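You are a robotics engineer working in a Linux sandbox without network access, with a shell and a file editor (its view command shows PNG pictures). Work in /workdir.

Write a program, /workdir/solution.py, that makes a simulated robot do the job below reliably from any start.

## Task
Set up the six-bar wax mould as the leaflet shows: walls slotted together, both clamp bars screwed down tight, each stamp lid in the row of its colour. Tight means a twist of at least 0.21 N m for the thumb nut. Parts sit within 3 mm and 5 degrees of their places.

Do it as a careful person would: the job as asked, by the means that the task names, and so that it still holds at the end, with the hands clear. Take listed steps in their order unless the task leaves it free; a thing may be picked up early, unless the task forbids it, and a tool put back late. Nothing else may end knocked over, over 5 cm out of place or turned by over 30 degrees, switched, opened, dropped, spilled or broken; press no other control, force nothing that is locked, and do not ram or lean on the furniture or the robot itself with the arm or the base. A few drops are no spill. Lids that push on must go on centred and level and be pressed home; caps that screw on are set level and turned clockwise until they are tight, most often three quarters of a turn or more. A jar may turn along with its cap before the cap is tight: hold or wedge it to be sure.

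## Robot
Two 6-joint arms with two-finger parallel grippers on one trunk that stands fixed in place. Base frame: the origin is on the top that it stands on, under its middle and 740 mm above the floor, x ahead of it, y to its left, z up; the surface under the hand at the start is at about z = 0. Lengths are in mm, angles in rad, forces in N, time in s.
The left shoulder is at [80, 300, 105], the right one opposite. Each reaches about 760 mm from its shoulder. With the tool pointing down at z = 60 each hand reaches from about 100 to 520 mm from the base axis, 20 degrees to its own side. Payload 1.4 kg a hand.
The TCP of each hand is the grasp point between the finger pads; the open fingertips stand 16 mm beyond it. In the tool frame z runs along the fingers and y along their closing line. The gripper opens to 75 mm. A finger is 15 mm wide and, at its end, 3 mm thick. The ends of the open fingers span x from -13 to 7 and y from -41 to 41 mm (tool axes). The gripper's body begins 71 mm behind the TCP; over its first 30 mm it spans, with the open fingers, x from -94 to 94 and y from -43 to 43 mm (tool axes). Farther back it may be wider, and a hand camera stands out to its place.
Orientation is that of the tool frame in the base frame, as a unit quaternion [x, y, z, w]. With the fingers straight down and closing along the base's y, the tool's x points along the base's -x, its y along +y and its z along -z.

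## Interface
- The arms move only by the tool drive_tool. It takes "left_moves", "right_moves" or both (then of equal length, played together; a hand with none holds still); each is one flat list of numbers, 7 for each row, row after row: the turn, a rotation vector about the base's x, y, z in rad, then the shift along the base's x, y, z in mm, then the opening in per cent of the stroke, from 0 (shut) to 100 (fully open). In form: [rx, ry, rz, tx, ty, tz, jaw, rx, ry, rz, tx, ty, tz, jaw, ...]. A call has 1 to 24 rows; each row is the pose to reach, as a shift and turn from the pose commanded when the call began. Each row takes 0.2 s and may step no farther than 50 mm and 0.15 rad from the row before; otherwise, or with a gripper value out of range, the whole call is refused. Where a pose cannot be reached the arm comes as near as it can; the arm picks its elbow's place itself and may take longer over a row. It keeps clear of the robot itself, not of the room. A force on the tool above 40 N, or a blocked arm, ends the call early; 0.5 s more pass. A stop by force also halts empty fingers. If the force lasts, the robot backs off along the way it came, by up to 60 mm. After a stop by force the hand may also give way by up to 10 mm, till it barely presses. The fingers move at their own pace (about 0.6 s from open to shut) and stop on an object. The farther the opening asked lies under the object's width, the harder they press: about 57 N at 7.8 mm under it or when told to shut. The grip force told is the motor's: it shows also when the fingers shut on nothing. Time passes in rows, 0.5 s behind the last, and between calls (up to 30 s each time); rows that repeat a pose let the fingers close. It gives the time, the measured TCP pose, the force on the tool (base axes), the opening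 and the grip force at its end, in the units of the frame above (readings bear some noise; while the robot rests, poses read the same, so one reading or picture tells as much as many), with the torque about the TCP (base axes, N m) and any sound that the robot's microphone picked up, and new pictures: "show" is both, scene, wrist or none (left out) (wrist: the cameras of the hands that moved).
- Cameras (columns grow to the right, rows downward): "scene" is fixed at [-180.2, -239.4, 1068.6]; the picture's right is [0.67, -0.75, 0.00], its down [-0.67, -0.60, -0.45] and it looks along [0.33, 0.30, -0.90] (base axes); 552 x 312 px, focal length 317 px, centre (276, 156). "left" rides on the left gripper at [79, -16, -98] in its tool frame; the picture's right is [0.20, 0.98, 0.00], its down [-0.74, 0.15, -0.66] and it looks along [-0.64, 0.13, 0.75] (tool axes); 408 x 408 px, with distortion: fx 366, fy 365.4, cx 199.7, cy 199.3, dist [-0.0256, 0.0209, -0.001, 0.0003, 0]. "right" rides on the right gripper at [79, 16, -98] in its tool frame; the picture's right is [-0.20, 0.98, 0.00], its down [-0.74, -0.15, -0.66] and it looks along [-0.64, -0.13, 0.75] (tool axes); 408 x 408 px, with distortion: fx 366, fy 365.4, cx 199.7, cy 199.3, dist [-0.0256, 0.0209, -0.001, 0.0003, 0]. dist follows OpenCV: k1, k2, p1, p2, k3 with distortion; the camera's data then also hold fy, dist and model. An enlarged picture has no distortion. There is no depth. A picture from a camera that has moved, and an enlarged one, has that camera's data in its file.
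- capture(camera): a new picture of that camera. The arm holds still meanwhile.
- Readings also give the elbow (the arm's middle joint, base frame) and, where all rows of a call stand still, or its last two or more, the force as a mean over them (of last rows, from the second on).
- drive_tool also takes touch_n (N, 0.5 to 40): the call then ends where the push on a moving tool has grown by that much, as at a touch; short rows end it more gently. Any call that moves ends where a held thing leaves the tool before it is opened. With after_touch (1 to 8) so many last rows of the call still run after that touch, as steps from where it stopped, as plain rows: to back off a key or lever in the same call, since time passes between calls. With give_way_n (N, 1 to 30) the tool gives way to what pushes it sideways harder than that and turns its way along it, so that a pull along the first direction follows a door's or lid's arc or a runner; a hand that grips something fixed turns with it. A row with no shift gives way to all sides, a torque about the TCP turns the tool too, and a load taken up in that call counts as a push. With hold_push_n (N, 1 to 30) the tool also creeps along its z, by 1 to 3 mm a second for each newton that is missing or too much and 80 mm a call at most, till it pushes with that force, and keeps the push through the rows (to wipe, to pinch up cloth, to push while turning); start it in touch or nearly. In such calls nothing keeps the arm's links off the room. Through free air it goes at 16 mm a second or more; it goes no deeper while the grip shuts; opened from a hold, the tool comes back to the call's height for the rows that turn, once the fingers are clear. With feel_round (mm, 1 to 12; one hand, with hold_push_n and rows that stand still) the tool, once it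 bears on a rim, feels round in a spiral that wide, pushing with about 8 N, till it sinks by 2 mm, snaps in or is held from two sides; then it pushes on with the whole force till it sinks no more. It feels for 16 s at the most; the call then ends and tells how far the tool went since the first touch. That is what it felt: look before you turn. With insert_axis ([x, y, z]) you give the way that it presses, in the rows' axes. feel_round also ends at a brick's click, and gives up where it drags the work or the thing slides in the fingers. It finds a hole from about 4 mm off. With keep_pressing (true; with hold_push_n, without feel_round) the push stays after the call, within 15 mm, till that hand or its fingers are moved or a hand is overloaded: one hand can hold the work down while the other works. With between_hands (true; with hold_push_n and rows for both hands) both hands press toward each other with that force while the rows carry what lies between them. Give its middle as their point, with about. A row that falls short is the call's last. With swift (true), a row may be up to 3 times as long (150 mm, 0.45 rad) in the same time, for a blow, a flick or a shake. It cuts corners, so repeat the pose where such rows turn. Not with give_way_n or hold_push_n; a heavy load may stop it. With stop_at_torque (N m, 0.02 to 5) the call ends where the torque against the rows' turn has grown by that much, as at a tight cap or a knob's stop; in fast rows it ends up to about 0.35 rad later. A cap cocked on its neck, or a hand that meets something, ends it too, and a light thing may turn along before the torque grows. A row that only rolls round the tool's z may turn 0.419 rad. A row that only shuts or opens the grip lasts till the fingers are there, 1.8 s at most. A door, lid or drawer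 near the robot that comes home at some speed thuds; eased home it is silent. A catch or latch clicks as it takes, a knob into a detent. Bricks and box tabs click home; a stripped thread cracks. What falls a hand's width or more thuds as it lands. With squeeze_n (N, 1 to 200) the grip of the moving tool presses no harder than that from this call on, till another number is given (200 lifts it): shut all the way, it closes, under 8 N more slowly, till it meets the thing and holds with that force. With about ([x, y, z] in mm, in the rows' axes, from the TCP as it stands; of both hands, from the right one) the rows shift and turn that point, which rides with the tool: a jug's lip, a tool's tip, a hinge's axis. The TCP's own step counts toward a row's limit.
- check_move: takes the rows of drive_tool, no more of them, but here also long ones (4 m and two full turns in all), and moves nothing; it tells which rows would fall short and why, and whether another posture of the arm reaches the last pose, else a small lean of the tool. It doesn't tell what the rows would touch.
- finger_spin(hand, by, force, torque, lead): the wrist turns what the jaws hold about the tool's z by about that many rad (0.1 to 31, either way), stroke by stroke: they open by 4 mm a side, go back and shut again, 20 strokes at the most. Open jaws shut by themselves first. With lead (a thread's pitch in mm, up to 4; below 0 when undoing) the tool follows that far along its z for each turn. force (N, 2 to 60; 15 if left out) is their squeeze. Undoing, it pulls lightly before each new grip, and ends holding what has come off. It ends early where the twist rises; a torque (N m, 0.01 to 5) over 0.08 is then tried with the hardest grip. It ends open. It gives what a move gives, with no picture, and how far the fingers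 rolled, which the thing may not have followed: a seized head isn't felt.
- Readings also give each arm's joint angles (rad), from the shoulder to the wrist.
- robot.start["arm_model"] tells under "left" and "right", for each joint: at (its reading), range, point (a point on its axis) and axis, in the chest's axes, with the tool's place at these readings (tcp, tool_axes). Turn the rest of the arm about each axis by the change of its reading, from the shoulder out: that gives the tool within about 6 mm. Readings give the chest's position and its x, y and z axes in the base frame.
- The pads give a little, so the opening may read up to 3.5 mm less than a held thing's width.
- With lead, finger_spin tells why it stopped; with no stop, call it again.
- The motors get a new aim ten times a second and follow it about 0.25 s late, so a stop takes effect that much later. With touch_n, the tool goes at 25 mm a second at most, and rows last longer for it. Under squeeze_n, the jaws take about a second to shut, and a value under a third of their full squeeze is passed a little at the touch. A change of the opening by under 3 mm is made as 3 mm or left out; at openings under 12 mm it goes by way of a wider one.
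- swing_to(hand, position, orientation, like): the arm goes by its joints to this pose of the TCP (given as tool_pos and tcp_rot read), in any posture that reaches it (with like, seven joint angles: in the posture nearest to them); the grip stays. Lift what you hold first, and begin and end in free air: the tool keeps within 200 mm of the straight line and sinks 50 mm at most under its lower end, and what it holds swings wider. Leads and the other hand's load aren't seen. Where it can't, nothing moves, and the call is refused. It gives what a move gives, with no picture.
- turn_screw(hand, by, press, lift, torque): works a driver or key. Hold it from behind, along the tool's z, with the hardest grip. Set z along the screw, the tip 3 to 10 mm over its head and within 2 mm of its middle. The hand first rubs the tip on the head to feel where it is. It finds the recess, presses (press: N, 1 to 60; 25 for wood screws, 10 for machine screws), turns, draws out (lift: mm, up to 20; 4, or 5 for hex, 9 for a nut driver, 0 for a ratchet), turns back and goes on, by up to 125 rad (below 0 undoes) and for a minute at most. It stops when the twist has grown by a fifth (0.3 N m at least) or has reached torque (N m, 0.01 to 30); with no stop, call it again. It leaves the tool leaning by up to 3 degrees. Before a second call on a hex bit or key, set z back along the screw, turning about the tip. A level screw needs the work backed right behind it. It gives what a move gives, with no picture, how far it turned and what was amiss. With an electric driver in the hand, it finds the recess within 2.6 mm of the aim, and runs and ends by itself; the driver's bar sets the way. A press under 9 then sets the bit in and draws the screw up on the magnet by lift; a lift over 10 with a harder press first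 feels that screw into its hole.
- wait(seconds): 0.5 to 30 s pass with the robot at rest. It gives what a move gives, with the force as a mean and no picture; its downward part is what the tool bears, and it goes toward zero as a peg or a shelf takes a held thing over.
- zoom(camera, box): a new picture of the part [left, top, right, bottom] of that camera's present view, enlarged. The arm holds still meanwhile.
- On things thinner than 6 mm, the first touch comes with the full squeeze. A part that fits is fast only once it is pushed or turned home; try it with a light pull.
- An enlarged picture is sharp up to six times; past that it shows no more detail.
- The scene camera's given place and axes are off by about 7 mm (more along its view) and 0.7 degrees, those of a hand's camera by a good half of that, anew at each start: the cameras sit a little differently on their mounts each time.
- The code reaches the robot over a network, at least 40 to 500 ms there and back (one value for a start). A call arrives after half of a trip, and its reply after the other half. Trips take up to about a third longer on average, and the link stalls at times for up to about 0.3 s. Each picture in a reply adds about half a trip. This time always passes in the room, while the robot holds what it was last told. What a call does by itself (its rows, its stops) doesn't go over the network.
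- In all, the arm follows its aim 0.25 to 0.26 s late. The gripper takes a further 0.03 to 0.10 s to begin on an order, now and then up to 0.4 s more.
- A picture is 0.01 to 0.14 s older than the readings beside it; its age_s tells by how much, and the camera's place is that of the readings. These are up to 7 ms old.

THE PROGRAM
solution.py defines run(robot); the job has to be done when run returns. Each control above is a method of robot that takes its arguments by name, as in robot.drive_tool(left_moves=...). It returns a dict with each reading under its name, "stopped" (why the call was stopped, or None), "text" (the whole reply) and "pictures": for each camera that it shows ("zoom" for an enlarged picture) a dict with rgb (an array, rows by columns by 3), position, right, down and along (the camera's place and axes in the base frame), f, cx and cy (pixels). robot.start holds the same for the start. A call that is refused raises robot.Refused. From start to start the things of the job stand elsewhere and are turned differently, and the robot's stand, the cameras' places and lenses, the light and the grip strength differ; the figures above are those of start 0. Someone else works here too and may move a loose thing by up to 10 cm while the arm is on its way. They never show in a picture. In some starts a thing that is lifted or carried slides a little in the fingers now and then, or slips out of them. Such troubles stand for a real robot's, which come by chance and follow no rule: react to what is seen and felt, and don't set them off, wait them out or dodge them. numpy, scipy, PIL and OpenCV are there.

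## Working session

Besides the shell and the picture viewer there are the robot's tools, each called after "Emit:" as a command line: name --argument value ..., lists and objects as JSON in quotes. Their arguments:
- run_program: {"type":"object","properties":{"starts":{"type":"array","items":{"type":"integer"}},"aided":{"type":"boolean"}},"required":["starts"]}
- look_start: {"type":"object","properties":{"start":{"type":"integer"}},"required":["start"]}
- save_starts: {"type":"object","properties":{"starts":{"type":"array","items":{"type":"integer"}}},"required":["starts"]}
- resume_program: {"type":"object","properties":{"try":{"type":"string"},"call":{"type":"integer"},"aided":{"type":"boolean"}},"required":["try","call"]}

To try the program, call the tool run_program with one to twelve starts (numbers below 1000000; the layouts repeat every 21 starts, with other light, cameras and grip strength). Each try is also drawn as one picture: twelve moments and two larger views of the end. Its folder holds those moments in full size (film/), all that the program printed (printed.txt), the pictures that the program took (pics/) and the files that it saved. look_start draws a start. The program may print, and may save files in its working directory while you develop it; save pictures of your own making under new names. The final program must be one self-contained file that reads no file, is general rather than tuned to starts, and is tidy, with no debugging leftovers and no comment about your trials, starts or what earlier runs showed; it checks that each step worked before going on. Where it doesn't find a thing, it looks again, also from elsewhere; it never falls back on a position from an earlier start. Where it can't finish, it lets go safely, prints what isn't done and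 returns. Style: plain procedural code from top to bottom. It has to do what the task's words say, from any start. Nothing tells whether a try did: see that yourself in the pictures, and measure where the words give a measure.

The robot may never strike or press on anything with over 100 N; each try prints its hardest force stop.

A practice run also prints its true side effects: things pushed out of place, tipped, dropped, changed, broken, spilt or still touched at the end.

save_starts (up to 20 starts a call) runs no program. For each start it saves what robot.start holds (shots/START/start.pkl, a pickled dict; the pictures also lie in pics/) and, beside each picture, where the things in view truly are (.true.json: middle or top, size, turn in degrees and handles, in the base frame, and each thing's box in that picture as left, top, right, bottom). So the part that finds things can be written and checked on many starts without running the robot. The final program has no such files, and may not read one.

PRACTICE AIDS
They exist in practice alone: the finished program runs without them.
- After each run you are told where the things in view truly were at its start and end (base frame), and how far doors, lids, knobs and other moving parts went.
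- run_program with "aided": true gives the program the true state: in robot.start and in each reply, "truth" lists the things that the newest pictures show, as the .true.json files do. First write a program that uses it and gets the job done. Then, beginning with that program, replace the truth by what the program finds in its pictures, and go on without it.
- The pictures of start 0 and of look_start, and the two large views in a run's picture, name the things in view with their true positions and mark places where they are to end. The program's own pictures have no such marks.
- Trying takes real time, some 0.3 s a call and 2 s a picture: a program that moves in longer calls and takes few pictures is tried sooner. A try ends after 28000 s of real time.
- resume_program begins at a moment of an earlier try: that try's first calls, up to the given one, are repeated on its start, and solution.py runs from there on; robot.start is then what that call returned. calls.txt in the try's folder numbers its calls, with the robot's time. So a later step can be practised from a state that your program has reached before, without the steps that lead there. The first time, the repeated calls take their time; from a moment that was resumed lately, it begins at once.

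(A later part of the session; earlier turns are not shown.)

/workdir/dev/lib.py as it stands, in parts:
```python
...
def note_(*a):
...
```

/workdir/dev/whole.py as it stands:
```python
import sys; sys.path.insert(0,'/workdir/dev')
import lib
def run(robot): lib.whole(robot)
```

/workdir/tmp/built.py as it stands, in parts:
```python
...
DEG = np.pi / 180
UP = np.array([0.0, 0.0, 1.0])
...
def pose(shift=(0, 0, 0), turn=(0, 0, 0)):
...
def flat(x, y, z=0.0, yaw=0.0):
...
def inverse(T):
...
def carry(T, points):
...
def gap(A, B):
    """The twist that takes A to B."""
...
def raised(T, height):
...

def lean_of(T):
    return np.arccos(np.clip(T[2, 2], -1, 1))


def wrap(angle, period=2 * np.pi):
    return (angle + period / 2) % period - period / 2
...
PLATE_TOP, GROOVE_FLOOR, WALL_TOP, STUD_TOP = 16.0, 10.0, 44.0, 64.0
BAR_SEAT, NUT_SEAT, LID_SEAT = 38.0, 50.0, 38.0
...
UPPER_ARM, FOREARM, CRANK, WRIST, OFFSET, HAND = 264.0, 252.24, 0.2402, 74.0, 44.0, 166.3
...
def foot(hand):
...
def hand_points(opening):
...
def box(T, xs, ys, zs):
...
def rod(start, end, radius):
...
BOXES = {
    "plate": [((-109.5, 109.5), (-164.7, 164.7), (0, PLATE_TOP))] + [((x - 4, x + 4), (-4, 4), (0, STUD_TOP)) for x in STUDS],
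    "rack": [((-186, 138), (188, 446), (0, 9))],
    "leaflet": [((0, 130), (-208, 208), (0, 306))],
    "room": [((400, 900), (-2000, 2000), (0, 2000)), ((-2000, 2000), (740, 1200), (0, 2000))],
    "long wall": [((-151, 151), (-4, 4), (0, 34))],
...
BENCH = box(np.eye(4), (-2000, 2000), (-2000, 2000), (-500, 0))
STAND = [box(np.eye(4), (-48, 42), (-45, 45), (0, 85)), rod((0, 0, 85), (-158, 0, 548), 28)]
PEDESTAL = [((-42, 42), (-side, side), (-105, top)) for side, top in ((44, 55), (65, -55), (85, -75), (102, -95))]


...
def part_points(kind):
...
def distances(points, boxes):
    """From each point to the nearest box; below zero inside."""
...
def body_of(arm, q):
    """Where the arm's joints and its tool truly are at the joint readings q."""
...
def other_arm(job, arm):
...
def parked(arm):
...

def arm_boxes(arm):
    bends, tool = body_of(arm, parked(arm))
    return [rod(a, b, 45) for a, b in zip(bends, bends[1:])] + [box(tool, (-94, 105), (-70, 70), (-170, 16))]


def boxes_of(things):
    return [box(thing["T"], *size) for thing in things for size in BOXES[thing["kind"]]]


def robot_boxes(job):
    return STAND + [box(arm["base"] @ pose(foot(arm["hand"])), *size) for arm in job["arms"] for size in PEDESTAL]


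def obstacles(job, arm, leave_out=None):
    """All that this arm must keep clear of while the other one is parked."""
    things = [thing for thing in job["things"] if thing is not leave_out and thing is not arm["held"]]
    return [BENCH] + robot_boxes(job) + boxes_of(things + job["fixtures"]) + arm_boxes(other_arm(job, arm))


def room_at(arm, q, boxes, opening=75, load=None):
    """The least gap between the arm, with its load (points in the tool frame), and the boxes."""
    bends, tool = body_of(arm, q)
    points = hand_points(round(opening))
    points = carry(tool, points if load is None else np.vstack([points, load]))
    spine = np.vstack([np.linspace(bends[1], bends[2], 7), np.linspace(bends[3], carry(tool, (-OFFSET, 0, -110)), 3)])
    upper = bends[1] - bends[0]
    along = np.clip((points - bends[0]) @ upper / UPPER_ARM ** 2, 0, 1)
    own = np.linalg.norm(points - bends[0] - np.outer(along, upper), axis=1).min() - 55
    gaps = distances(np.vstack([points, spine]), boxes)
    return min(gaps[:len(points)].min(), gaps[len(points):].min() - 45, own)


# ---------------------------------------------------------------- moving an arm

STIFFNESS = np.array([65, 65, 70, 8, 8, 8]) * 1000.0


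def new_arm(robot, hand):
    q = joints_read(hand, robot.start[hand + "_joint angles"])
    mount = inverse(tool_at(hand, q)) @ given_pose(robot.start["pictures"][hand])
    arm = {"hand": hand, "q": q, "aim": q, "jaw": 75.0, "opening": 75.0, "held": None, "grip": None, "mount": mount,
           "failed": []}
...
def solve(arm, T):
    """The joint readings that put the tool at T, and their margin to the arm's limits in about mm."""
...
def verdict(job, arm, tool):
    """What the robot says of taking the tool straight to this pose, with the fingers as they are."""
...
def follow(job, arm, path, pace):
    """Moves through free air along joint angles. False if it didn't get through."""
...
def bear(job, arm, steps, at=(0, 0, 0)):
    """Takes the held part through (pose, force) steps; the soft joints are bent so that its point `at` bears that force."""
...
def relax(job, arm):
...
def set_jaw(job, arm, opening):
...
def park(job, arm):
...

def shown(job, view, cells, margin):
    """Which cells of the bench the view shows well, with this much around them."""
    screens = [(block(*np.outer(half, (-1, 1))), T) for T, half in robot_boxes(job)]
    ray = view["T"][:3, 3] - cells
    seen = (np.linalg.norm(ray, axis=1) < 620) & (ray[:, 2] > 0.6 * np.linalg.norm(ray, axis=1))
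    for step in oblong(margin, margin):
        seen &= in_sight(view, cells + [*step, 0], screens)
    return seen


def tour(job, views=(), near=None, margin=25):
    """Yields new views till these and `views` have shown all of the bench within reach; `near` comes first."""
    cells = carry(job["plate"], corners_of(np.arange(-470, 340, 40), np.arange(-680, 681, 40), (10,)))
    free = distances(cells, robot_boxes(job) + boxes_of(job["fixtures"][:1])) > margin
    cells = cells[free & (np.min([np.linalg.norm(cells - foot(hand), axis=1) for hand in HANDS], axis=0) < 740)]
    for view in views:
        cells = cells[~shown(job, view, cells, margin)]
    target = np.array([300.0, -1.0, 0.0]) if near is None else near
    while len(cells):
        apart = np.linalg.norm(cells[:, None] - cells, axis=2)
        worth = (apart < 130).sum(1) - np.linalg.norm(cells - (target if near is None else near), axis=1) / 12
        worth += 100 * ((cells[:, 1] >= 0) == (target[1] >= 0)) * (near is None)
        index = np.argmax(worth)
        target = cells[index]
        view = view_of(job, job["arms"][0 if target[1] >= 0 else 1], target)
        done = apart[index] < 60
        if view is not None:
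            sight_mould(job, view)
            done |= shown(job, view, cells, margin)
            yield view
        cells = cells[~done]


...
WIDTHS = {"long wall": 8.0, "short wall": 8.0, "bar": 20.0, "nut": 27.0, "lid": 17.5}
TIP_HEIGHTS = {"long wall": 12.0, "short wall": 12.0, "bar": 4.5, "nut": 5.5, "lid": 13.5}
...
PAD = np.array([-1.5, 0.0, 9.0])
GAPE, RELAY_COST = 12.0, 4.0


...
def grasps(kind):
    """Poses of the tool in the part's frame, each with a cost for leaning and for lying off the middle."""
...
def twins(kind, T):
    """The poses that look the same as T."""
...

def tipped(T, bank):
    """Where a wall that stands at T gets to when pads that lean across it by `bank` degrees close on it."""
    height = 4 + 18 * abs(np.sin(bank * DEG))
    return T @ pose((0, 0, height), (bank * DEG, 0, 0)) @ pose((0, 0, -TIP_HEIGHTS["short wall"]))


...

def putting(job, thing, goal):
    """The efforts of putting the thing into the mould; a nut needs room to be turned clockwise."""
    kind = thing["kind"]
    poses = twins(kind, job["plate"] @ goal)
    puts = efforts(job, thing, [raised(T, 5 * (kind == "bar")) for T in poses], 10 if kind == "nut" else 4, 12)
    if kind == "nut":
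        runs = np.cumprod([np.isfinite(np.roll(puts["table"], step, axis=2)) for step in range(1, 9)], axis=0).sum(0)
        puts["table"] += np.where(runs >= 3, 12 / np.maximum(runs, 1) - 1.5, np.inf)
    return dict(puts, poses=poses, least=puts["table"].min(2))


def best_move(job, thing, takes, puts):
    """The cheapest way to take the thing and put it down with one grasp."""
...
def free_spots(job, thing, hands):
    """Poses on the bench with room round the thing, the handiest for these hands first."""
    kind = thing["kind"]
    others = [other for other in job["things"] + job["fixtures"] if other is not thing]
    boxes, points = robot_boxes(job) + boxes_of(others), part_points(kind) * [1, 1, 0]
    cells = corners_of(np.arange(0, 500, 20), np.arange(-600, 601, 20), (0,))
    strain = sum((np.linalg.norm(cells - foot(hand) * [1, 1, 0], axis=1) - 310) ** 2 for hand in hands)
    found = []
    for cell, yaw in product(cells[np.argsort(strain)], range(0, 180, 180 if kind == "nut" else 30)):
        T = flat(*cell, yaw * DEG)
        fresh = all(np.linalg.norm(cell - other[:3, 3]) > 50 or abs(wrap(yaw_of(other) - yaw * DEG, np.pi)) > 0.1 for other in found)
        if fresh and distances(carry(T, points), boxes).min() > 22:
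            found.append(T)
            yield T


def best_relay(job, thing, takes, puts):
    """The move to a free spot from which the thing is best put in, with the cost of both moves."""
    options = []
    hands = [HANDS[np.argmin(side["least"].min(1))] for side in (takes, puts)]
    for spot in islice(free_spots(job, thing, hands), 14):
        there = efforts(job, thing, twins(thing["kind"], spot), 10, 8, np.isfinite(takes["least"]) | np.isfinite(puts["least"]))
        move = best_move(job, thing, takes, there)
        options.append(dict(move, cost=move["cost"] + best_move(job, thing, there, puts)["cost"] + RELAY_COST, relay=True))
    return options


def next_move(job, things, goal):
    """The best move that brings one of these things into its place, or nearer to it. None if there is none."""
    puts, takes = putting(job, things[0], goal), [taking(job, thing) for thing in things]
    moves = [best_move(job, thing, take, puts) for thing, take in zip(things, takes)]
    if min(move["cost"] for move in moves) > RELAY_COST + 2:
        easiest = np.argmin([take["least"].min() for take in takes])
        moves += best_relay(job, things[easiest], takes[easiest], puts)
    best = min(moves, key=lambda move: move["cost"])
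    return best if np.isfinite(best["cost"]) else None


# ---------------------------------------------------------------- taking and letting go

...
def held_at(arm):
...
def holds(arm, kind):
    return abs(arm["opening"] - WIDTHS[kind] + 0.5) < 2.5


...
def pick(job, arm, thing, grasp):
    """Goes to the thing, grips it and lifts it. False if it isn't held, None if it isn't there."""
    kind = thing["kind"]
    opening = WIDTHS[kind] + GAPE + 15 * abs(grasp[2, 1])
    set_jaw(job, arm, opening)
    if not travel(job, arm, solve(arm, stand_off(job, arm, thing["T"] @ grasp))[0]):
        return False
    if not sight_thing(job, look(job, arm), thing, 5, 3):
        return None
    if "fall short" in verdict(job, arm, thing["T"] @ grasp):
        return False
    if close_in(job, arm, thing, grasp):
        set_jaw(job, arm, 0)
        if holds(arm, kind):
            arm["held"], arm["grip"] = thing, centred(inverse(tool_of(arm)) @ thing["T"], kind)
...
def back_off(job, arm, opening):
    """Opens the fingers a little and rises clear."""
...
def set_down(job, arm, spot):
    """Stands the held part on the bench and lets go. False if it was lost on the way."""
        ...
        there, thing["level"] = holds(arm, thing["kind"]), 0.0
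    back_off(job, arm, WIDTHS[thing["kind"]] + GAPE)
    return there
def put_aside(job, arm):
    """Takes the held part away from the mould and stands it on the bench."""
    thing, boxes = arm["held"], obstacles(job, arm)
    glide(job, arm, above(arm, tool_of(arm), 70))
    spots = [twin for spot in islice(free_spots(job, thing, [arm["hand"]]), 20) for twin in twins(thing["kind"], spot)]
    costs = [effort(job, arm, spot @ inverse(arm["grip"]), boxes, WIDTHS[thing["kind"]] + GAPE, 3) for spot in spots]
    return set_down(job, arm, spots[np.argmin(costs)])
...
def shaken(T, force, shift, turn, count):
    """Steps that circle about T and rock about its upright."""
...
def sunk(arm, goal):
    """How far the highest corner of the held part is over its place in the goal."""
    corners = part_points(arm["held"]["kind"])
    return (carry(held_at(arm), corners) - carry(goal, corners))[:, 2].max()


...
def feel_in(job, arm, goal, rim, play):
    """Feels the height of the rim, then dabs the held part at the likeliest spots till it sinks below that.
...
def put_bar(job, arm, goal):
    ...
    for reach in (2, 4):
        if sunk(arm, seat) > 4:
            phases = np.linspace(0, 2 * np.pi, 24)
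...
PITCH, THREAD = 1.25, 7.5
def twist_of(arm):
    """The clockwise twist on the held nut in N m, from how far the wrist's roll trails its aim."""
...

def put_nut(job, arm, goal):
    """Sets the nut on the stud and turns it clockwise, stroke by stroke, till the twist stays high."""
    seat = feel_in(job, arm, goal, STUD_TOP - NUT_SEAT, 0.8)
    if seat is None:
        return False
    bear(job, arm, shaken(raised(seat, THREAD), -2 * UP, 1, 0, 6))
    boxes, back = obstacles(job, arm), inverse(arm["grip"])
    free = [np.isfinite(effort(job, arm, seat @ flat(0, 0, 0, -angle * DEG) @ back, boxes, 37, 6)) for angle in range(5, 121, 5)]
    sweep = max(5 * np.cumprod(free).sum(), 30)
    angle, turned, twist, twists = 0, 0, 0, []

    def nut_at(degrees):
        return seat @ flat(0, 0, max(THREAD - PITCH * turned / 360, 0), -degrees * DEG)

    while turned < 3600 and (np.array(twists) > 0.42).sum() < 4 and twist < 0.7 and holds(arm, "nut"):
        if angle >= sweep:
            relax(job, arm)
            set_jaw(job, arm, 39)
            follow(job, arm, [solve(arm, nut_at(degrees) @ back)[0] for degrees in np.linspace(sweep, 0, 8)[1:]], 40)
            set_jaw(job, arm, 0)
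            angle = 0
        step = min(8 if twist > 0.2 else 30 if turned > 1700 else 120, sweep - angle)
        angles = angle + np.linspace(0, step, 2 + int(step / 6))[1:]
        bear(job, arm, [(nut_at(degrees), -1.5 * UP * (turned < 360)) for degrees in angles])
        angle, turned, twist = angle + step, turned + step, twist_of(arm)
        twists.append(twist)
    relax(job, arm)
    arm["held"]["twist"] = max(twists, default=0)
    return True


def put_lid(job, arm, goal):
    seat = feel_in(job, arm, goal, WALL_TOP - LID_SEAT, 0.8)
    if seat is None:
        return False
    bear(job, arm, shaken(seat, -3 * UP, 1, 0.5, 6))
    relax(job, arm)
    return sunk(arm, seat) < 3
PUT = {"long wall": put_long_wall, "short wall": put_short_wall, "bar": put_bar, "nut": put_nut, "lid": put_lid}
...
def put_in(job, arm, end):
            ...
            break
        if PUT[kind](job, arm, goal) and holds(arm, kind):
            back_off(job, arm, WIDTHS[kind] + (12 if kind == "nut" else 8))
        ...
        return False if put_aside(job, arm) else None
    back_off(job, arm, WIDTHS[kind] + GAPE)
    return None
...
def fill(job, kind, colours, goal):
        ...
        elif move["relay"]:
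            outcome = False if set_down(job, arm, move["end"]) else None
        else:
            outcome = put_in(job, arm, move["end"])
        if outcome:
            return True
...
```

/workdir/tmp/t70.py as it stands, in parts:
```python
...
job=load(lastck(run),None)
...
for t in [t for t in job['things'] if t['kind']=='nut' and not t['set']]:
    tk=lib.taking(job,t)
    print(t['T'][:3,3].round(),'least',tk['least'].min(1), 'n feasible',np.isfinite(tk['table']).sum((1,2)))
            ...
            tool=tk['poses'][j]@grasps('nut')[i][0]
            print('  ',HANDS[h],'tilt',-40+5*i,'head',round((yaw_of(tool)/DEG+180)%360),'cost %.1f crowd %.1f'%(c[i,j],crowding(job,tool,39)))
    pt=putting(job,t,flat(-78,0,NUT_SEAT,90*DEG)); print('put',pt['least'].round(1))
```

```bash
cd /workdir; cp -r src src_044; python3 - <<'E'
import re
def sub(f,a,b,n=1):
    s=open('src/'+f).read(); assert s.count(a)>=1,(f,a); 
    if n==1: assert s.count(a)==1,(f,a,s.count(a))
    open('src/'+f,'w').write(s.replace(a,b))
sub('a_geom.py','''def lean_of(T):
    return np.arccos(np.clip(T[2, 2], -1, 1))


''','')
sub('e_room.py','''STAND = [box(np.eye(4), (-48, 42), (-45, 45), (0, 85)), rod((0, 0, 85), (-158, 0, 548), 28)]
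PEDESTAL = [((-42, 42), (-side, side), (-105, top)) for side, top in ((44, 55), (65, -55), (85, -75), (102, -95))]
''','''TRUNK = [box(np.eye(4), (-48, 42), (-45, 45), (0, 85)), rod((0, 0, 85), (-158, 0, 548), 28)]
TRUNK += [box(pose(foot(hand)), (-42, 42), (-side, side), (-105, top))
          for hand in HANDS for side, top in ((44, 55), (65, -55), (85, -75), (102, -95))]
''')
s=open('src/e_room.py').read()
a=s.index('def arm_boxes(arm):')
s=s[:a]+'''def boxes_of(things):
    return [box(thing["T"], *size) for thing in things for size in BOXES[thing["kind"]]]


def robot_boxes(job, arm):
    """The trunk, and the other arm where it is parked."""
    other = other_arm(job, arm)
    bends, tool = body_of(other, parked(other))
    return TRUNK + [rod(a, b, 45) for a, b in zip(bends, bends[1:])] + [box(tool, (-94, 105), (-70, 70), (-170, 16))]


def clutter(job, arm, leave_out=None):
    things = [thing for thing in job["things"] if thing is not leave_out and thing is not arm["held"]]
    return [BENCH] + boxes_of(things + job["fixtures"])


def obstacles(job, arm):
    return clutter(job, arm) + robot_boxes(job, arm)


def gaps_at(arm, q, boxes, opening=75, load=None):
    """The gaps from the boxes to the hand with its load (tool frame) and to the arm, and from the hand to the upper arm."""
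    bends, tool = body_of(arm, q)
    points = hand_points(round(opening))
    points = carry(tool, points if load is None else np.vstack([points, load]))
    spine = np.vstack([np.linspace(bends[1], bends[2], 7), np.linspace(bends[3], carry(tool, (-OFFSET, 0, -110)), 3)])
    upper = bends[1] - bends[0]
    along = np.clip((points - bends[0]) @ upper / UPPER_ARM ** 2, 0, 1)
    own = np.linalg.norm(points - bends[0] - np.outer(along, upper), axis=1).min() - 55
    gaps = distances(np.vstack([points, spine]), boxes)
    return np.array([gaps[:len(points)].min(), gaps[len(points):].min() - 45, own])


def room_at(arm, q, boxes, opening=75, load=None):
    return gaps_at(arm, q, boxes, opening, load).min()
'''
open('src/e_room.py','w').write(s)
sub('i_survey.py','for T, half in robot_boxes(job)]','for T, half in TRUNK]')
sub('i_survey.py','distances(cells, robot_boxes(job) + boxes_of','distances(cells, TRUNK + boxes_of')
s=open('src/j_plan.py').read()
a=s.index('def tipped(T, bank):'); b=s.index('def putting(')
s=s[:a]+'''def opening_for(kind, bank=0.0):
    return WIDTHS[kind] + GAPE + 15 * abs(np.sin(bank))


def tipped(kind, T, bank):
    """Where a part that stands at T gets to when pads that lean across it by `bank` close on it."""
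    height = 3 + (opening_for(kind, bank) / 2 + 3) * abs(np.sin(bank))
    return T @ pose((0, 0, height), (bank, 0, 0)) @ pose((0, 0, -TIP_HEIGHTS[kind]))


def crowding(arm, q, robot, opening):
    """By how much the arm is nearer to the robot itself than is surely allowed."""
    return max(((40, 15, 15) - gaps_at(arm, q, robot, opening)).max(), 0)


def effort(arm, tool, around, opening, least, bold=False):
    """A cost for working with the tool at this pose; infinite where it can't be done.

    `around` holds the boxes of the things and those of the robot; a bold pose is left for the robot to judge.
    """
    q, spare = solve(arm, tool)
    spare = min(spare - least, solve(arm, raised(tool, 32))[1]) if spare > least else 0
    room = gaps_at(arm, q, around[0], opening)[:2].min() if spare > 0 else 0
    if room < 1.5:
        return np.inf
    crowded = crowding(arm, q, around[1], opening)
    if crowded > 13 and (gaps_at(arm, q, around[1], opening) < ((1.5, -25, -25) if bold else 1.5)).any():
        return np.inf
    failures = sum(np.linalg.norm(gap(tool, other) * [1, 1, 1, 80, 80, 80]) < 22 for other in arm["failed"])
    return 20 / (spare + 10) + 6 / (min(room, 6) + 1) - 6 / 7 + crowded / 8 + 5 * failures


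def efforts(job, thing, poses, opening, least, wanted=True, bold=False):
    """The effort for each arm, each grasp and each of the thing's poses."""
    options = grasps(thing["kind"])
    table = np.full((len(HANDS), len(options), len(poses)), np.inf)
    for arm, rows, asked in zip(job["arms"], table, np.broadcast_to(wanted, table.shape[:2])):
        around = clutter(job, arm, thing), robot_boxes(job, arm)
        for index in np.flatnonzero(asked):
            rows[index] = [effort(arm, T @ options[index][0], around, opening, least, bold) for T in poses]
    return {"poses": poses, "table": table, "least": table.min(2)}


def strike_refused(job, kind, takes, worst):
    """Asks the robot about the grasps that crowd it, best first, till it has allowed a few; strikes out the others."""
    for arm, table in zip(job["arms"], takes["table"]):
        costs, allowed, robot = table + [[cost] for _, cost in grasps(kind)], 0, robot_boxes(job, arm)
        for index, twin in np.argwhere(np.isfinite(costs))[np.argsort(costs[np.isfinite(costs)])]:
            tool = takes["poses"][twin] @ grasps(kind)[index][0]
            crowded = crowding(arm, solve(arm, tool)[0], robot, opening_for(kind)) > 0
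            hopeful = allowed < 16 and costs[index, twin] < worst
            if crowded and hopeful:
                park(job, other_arm(job, arm))
                set_jaw(job, arm, opening_for(kind))
            if crowded and (not hopeful or "no clear posture" in verdict(job, arm, raised(tool, -1))):
                table[index, twin] = np.inf
            else:
                allowed += 1
    takes["least"] = takes["table"].min(2)


def taking(job, thing, worst):
    """The efforts of taking the thing; where that is hard, the hand may lean across a nut or a wall on the bench."""
    kind = thing["kind"]
    poses = twins(kind, thing["T"])
    takes = efforts(job, thing, poses, opening_for(kind) - 2, 3, bold=True)
    strike_refused(job, kind, takes, worst)
    for bank in np.array(BANKS.get(kind, ())) * DEG:
        if thing["level"] == 0 and (takes["least"].min() > 1.3 + bank / (15 * DEG) or np.isfinite(takes["table"]).sum() < 6):
            leans = [tipped(kind, T, side * bank) for T in poses for side in (1, -1)]
            leaning = efforts(job, thing, leans, opening_for(kind, bank) - 2, 3, bold=True)
            leaning["table"] += bank / (15 * DEG) + RELAY_COST * (kind == "nut")
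            strike_refused(job, kind, leaning, worst)
            takes = {"poses": takes["poses"] + leans, "table": np.dstack([takes["table"], leaning["table"]]),
                     "least": np.minimum(takes["least"], leaning["least"])}
    return takes


'''+s[b:]
s=s.replace('GAPE, RELAY_COST = 12.0, 4.0\n','BANKS = {"long wall": (15, 25, 33, 40, 46), "short wall": (15, 25, 33, 40, 46), "nut": (5, 10)}\nGAPE, RELAY_COST = 12.0, 4.0\n')
s=s.replace('for T in poses], 10 if kind == "nut" else 4, 12)','for T in poses], WIDTHS[kind] + (10 if kind == "nut" else 4), 12)')
s=s.replace('robot_boxes(job) + boxes_of(others)','TRUNK + boxes_of(others)')
s=s.replace('''        there = efforts(job, thing, twins(thing["kind"], spot), 10, 8, np.isfinite(takes["least"]) | np.isfinite(puts["least"]))
''','''        wanted = np.isfinite(takes["least"]) | np.isfinite(puts["least"])
        there = efforts(job, thing, twins(thing["kind"], spot), opening_for(thing["kind"]) - 2, 8, wanted)
''')
a=s.index('def next_move(')
s=s[:a]+'''def next_move(job, things, goal):
    """The best move that brings one of these things into its place, or nearer to it. None if there is none."""
    puts, takes, moves = putting(job, things[0], goal), [], []
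    for thing in sorted(things, key=lambda thing: -distances(thing["T"][None, :3, 3], TRUNK)[0]):
        takes.append(taking(job, thing, min([move["cost"] for move in moves], default=np.inf)))
        moves.append(best_move(job, thing, takes[-1], puts))
    easiest = np.argmin([take["least"].min() for take in takes])
    if min(move["cost"] for move in moves) > takes[easiest]["least"].min() + RELAY_COST + 1.5:
        moves += best_relay(job, moves[easiest]["thing"], takes[easiest], puts)
    best = min(moves, key=lambda move: move["cost"])
    return best if np.isfinite(best["cost"]) else None
'''
open('src/j_plan.py','w').write(s)
sub('k_pick.py','abs(arm["opening"] - WIDTHS[kind] + 0.5) < 2.5','abs(arm["opening"] - WIDTHS[kind] + 0.8) < 3.3')
sub('k_pick.py','opening = WIDTHS[kind] + GAPE + 15 * abs(grasp[2, 1])','opening = opening_for(kind, np.arcsin(grasp[2, 1]))')
sub('k_pick.py','back_off(job, arm, WIDTHS[thing["kind"]] + GAPE)','back_off(job, arm, opening_for(thing["kind"]))')
sub('k_pick.py','thing, boxes = arm["held"], obstacles(job, arm)\n    glide','thing, around = arm["held"], (clutter(job, arm), robot_boxes(job, arm))\n    glide')
sub('k_pick.py','effort(job, arm, spot @ inverse(arm["grip"]), boxes, WIDTHS[thing["kind"]] + GAPE, 3)','effort(arm, spot @ inverse(arm["grip"]), around, opening_for(thing["kind"]), 3)')
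sub('m_main.py','back_off(job, arm, WIDTHS[kind] + GAPE)','back_off(job, arm, opening_for(kind))')
sub('m_main.py','if PUT[kind](job, arm, goal) and holds(arm, kind):','if PUT[kind](job, arm, goal):')
sub('m_main.py','''            outcome = False if set_down(job, arm, move["end"]) else None
''','''            outcome = False if set_down(job, arm, move["end"]) else None
        elif kind == "nut" and abs(move["grasp"][2, 1]) > 0.01:
            outcome = False if put_aside(job, arm) else None
''')
sub('l_place.py','''    """How far the highest corner of the held part is over its place in the goal."""
    corners = part_points(arm["held"]["kind"])
    return (carry(held_at(arm), corners) - carry(goal, corners))[:, 2].max()
''','''    """How far the highest corner of the held part is over its place in the goal; infinite if it was lost."""
    kind = arm["held"]["kind"]
    heights = (carry(held_at(arm), part_points(kind)) - carry(goal, part_points(kind)))[:, 2]
    return heights.max() if holds(arm, kind) else np.inf
''')
sub('l_place.py','        if sunk(arm, seat) > 4:','        if 4 < sunk(arm, seat) < np.inf:')
s=open('src/l_place.py').read()
a=s.index('def put_nut('); b=s.index('def put_lid(')
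s=s[:a]+'''def put_nut(job, arm, goal):
    """Sets the nut on the stud and turns it clockwise, stroke by stroke. True once the twist stays high."""
    seat = feel_in(job, arm, goal, STUD_TOP - NUT_SEAT, 0.8)
    if seat is None:
        return False
    bear(job, arm, shaken(raised(seat, THREAD), -2 * UP, 1, 0, 6))
    note_("on", gap(seat, held_at(arm))[:3])
    around, back = (clutter(job, arm), robot_boxes(job, arm)), inverse(arm["grip"])
    free = [np.isfinite(effort(arm, seat @ flat(0, 0, 0, -angle * DEG) @ back, around, 37, 6)) for angle in range(5, 121, 5)]
    sweep = max(5 * np.cumprod(free).sum(), 30)
    angle, turned, twist, firm = 0, 0, 0, 0
    twists = []

    def nut_at(degrees):
        return seat @ flat(0, 0, max(THREAD - PITCH * turned / 360, 0), -degrees * DEG)

    while firm < 3 and turned < 3600:
        if angle >= sweep or not holds(arm, "nut"):
            relax(job, arm)
            set_jaw(job, arm, 39)
            follow(job, arm, [solve(arm, nut_at(degrees) @ back)[0] for degrees in np.linspace(angle, 0, 8)[1:]], 40)
            set_jaw(job, arm, 0)
            angle = 0
            if not holds(arm, "nut"):
                break
        step = min(8 if twist > 0.2 else 30 if turned > 1700 else 120, sweep - angle)
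        angles = angle + np.linspace(0, step, 2 + int(step / 6))[1:]
        bear(job, arm, [(nut_at(degrees), -1.5 * UP * (turned < 360)) for degrees in angles])
        angle, turned, twist = angle + step, turned + step, twist_of(arm)
        firm += int(twist > 0.42 and turned > 1500) + 3 * int(twist > 0.68)
        twists.append(twist)
    note_("sweep", sweep, "turned", turned, "twists", np.max(twists[:30]), np.array(twists[-14:]))
    relax(job, arm)
    return firm >= 2


'''+s[b:]
open('src/l_place.py','w').write(s)
E
grep -n "robot_boxes(job)" src/* dev/lib.py; python3 dev/build.py tmp/built.py; cat tmp/t61.py | head -30; sed -i 's/lib.taking(job,t)/lib.taking(job,t,np.inf)/; s/crowding(job,tool,39)/crowding(job["arms"][h],solve(job["arms"][h],tool)[0],robot_boxes(job,job["arms"][h]),39)/' tmp/t70.py; for s in 81 79; do time python3 tmp/t70.py 044_start$s | tail -20; done
```

```text
dev/lib.py:114:    B=[BENCH]+robot_boxes(job)+boxes_of(job['things']+job['fixtures'])+[rod(a,b,45) for a,b in zip(bends,bends[1:])]+[box(tool,(-94,112),(-85,85),(-170,16))]
unused: [] twice: []
shown unused {'job'} missing set()
1802 lines; longest 139
import sys; sys.path.insert(0,'/workdir/dev')
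import lib; from lib import *
lib.strike_refused=lambda *a:None
job=load(lastck('040_start42'),None)
W=[t for t in job['things'] if t['kind']=='short wall' and t['level']==0][0]
m=next_move(job,[W],places(job)[5][2]); g=m['grasp']
print(m['cost'],m['relay'],m['arm']['hand'],g[:3,3],'tilt',np.arcsin(-g[2,0])/DEG,'bank',np.arcsin(g[2,1])/DEG)
for run in ('040_start42','040_start60'):
    V=pickle.load(open(f'/workdir/runs/{run}/views.pkl','rb')); job=load(lastck(run),None); job['things']=[]
    for v in V: v['arm']=job['arms'][HANDS.index(v['arm']['hand'])]
    t0=time.time() if 0 else 0
    take_stock(job,V); print(run,lacking(job),[(t['kind'][:2],t['T'][:2,3].round().tolist()) for t in job['things']])
   right tilt 0 head 147 cost 0.3 crowd 0.0
   right tilt -5 head 312 cost 0.4 crowd 0.0
   right tilt -5 head 147 cost 0.4 crowd 0.0
   right tilt 0 head 327 cost 0.4 crowd 0.0
   right tilt 0 head 132 cost 0.4 crowd 0.0
   right tilt 5 head 147 cost 0.4 crowd 0.0
   right tilt 5 head 312 cost 0.4 crowd 0.0
put [[1.8 1.9 1.5 1.1 0.7 0.2 0.2 0.2 0.2 0.2 0.2 0.2 0.1 0.1 0.1 0.1 0.1 0.1]
 [inf inf inf inf inf inf inf inf inf inf inf inf inf inf inf inf inf inf]]
[139. 307.   0.] least [4.2 inf] n feasible [44  0]
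   left tilt -25 head 69 cost 10.1 crowd 28.3
   left tilt -30 head 70 cost 10.3 crowd 26.3
   left tilt -30 head 298 cost 10.4 crowd 26.8
   left tilt -20 head 68 cost 10.4 crowd 33.7
   left tilt -15 head 303 cost 10.5 crowd 39.8
   left tilt -20 head 301 cost 10.6 crowd 35.3
   left tilt -15 head 67 cost 10.7 crowd 38.0
   left tilt -25 head 300 cost 10.7 crowd 33.6
put [[1.8 1.9 1.5 1.1 0.7 0.2 0.2 0.2 0.2 0.2 0.2 0.2 0.1 0.1 0.1 0.1 0.1 0.1]
 [inf inf inf inf inf inf inf inf inf inf inf inf inf inf inf inf inf inf]]
 [inf inf inf inf 3.7 inf 3.3 2.7 0.4 0.3 0.3 0.2 0.2 0.2 0.2 0.1 0.1 0.1]]
[ 124. -241.    0.] least [5.42 4.44] n feasible [ 8 42]
   left tilt 45 head 221 cost 8.7 crowd 39.1
   left tilt -35 head 19 cost 12.4 crowd 37.3
   left tilt -35 head 22 cost 12.4 crowd 37.2
   left tilt -40 head 22 cost 12.9 crowd 37.3
   left tilt -40 head 18 cost 13.0 crowd 37.5
   left tilt 45 head 196 cost 13.6 crowd 36.4
   left tilt 45 head 201 cost 13.9 crowd 35.8
   left tilt 45 head 226 cost 14.0 crowd 38.5
   right tilt -20 head 341 cost 5.3 crowd 35.1
   right tilt -25 head 326 cost 6.1 crowd 38.6
   right tilt -30 head 326 cost 6.6 crowd 38.8
   right tilt -35 head 326 cost 7.1 crowd 38.9
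   right tilt -40 head 341 cost 8.8 crowd 38.2
   right tilt -10 head 354 cost 9.3 crowd 28.8
   right tilt -15 head 353 cost 9.5 crowd 28.6
   right tilt -5 head 355 cost 9.6 crowd 32.2
put [[inf inf inf inf inf inf inf 2.8 0.4 0.4 0.3 0.3 0.3 0.2 0.2 0.2 0.2 0.2]
 [inf inf inf inf 3.7 inf 3.3 2.7 0.4 0.3 0.3 0.2 0.2 0.2 0.2 0.1 0.1 0.1]]
real	0m4.353s
user	0m4.365s
sys	0m0.070s

real	0m4.563s
user	0m4.717s
sys	0m0.044s
```

```bash
cd /workdir; sed -i 's/def shown(job, view, cells, margin)/def shown(view, cells, margin)/; s/shown(job, view, cells, margin)/shown(view, cells, margin)/' src/i_survey.py; sed -i 's/B=\[BENCH\]+robot_boxes(job)+/B=[BENCH]+TRUNK+/' dev/lib.py; python3 dev/build.py tmp/built.py; cp dev/whole.py solution.py
```

```text
unused: [] twice: []
1802 lines; longest 139
```

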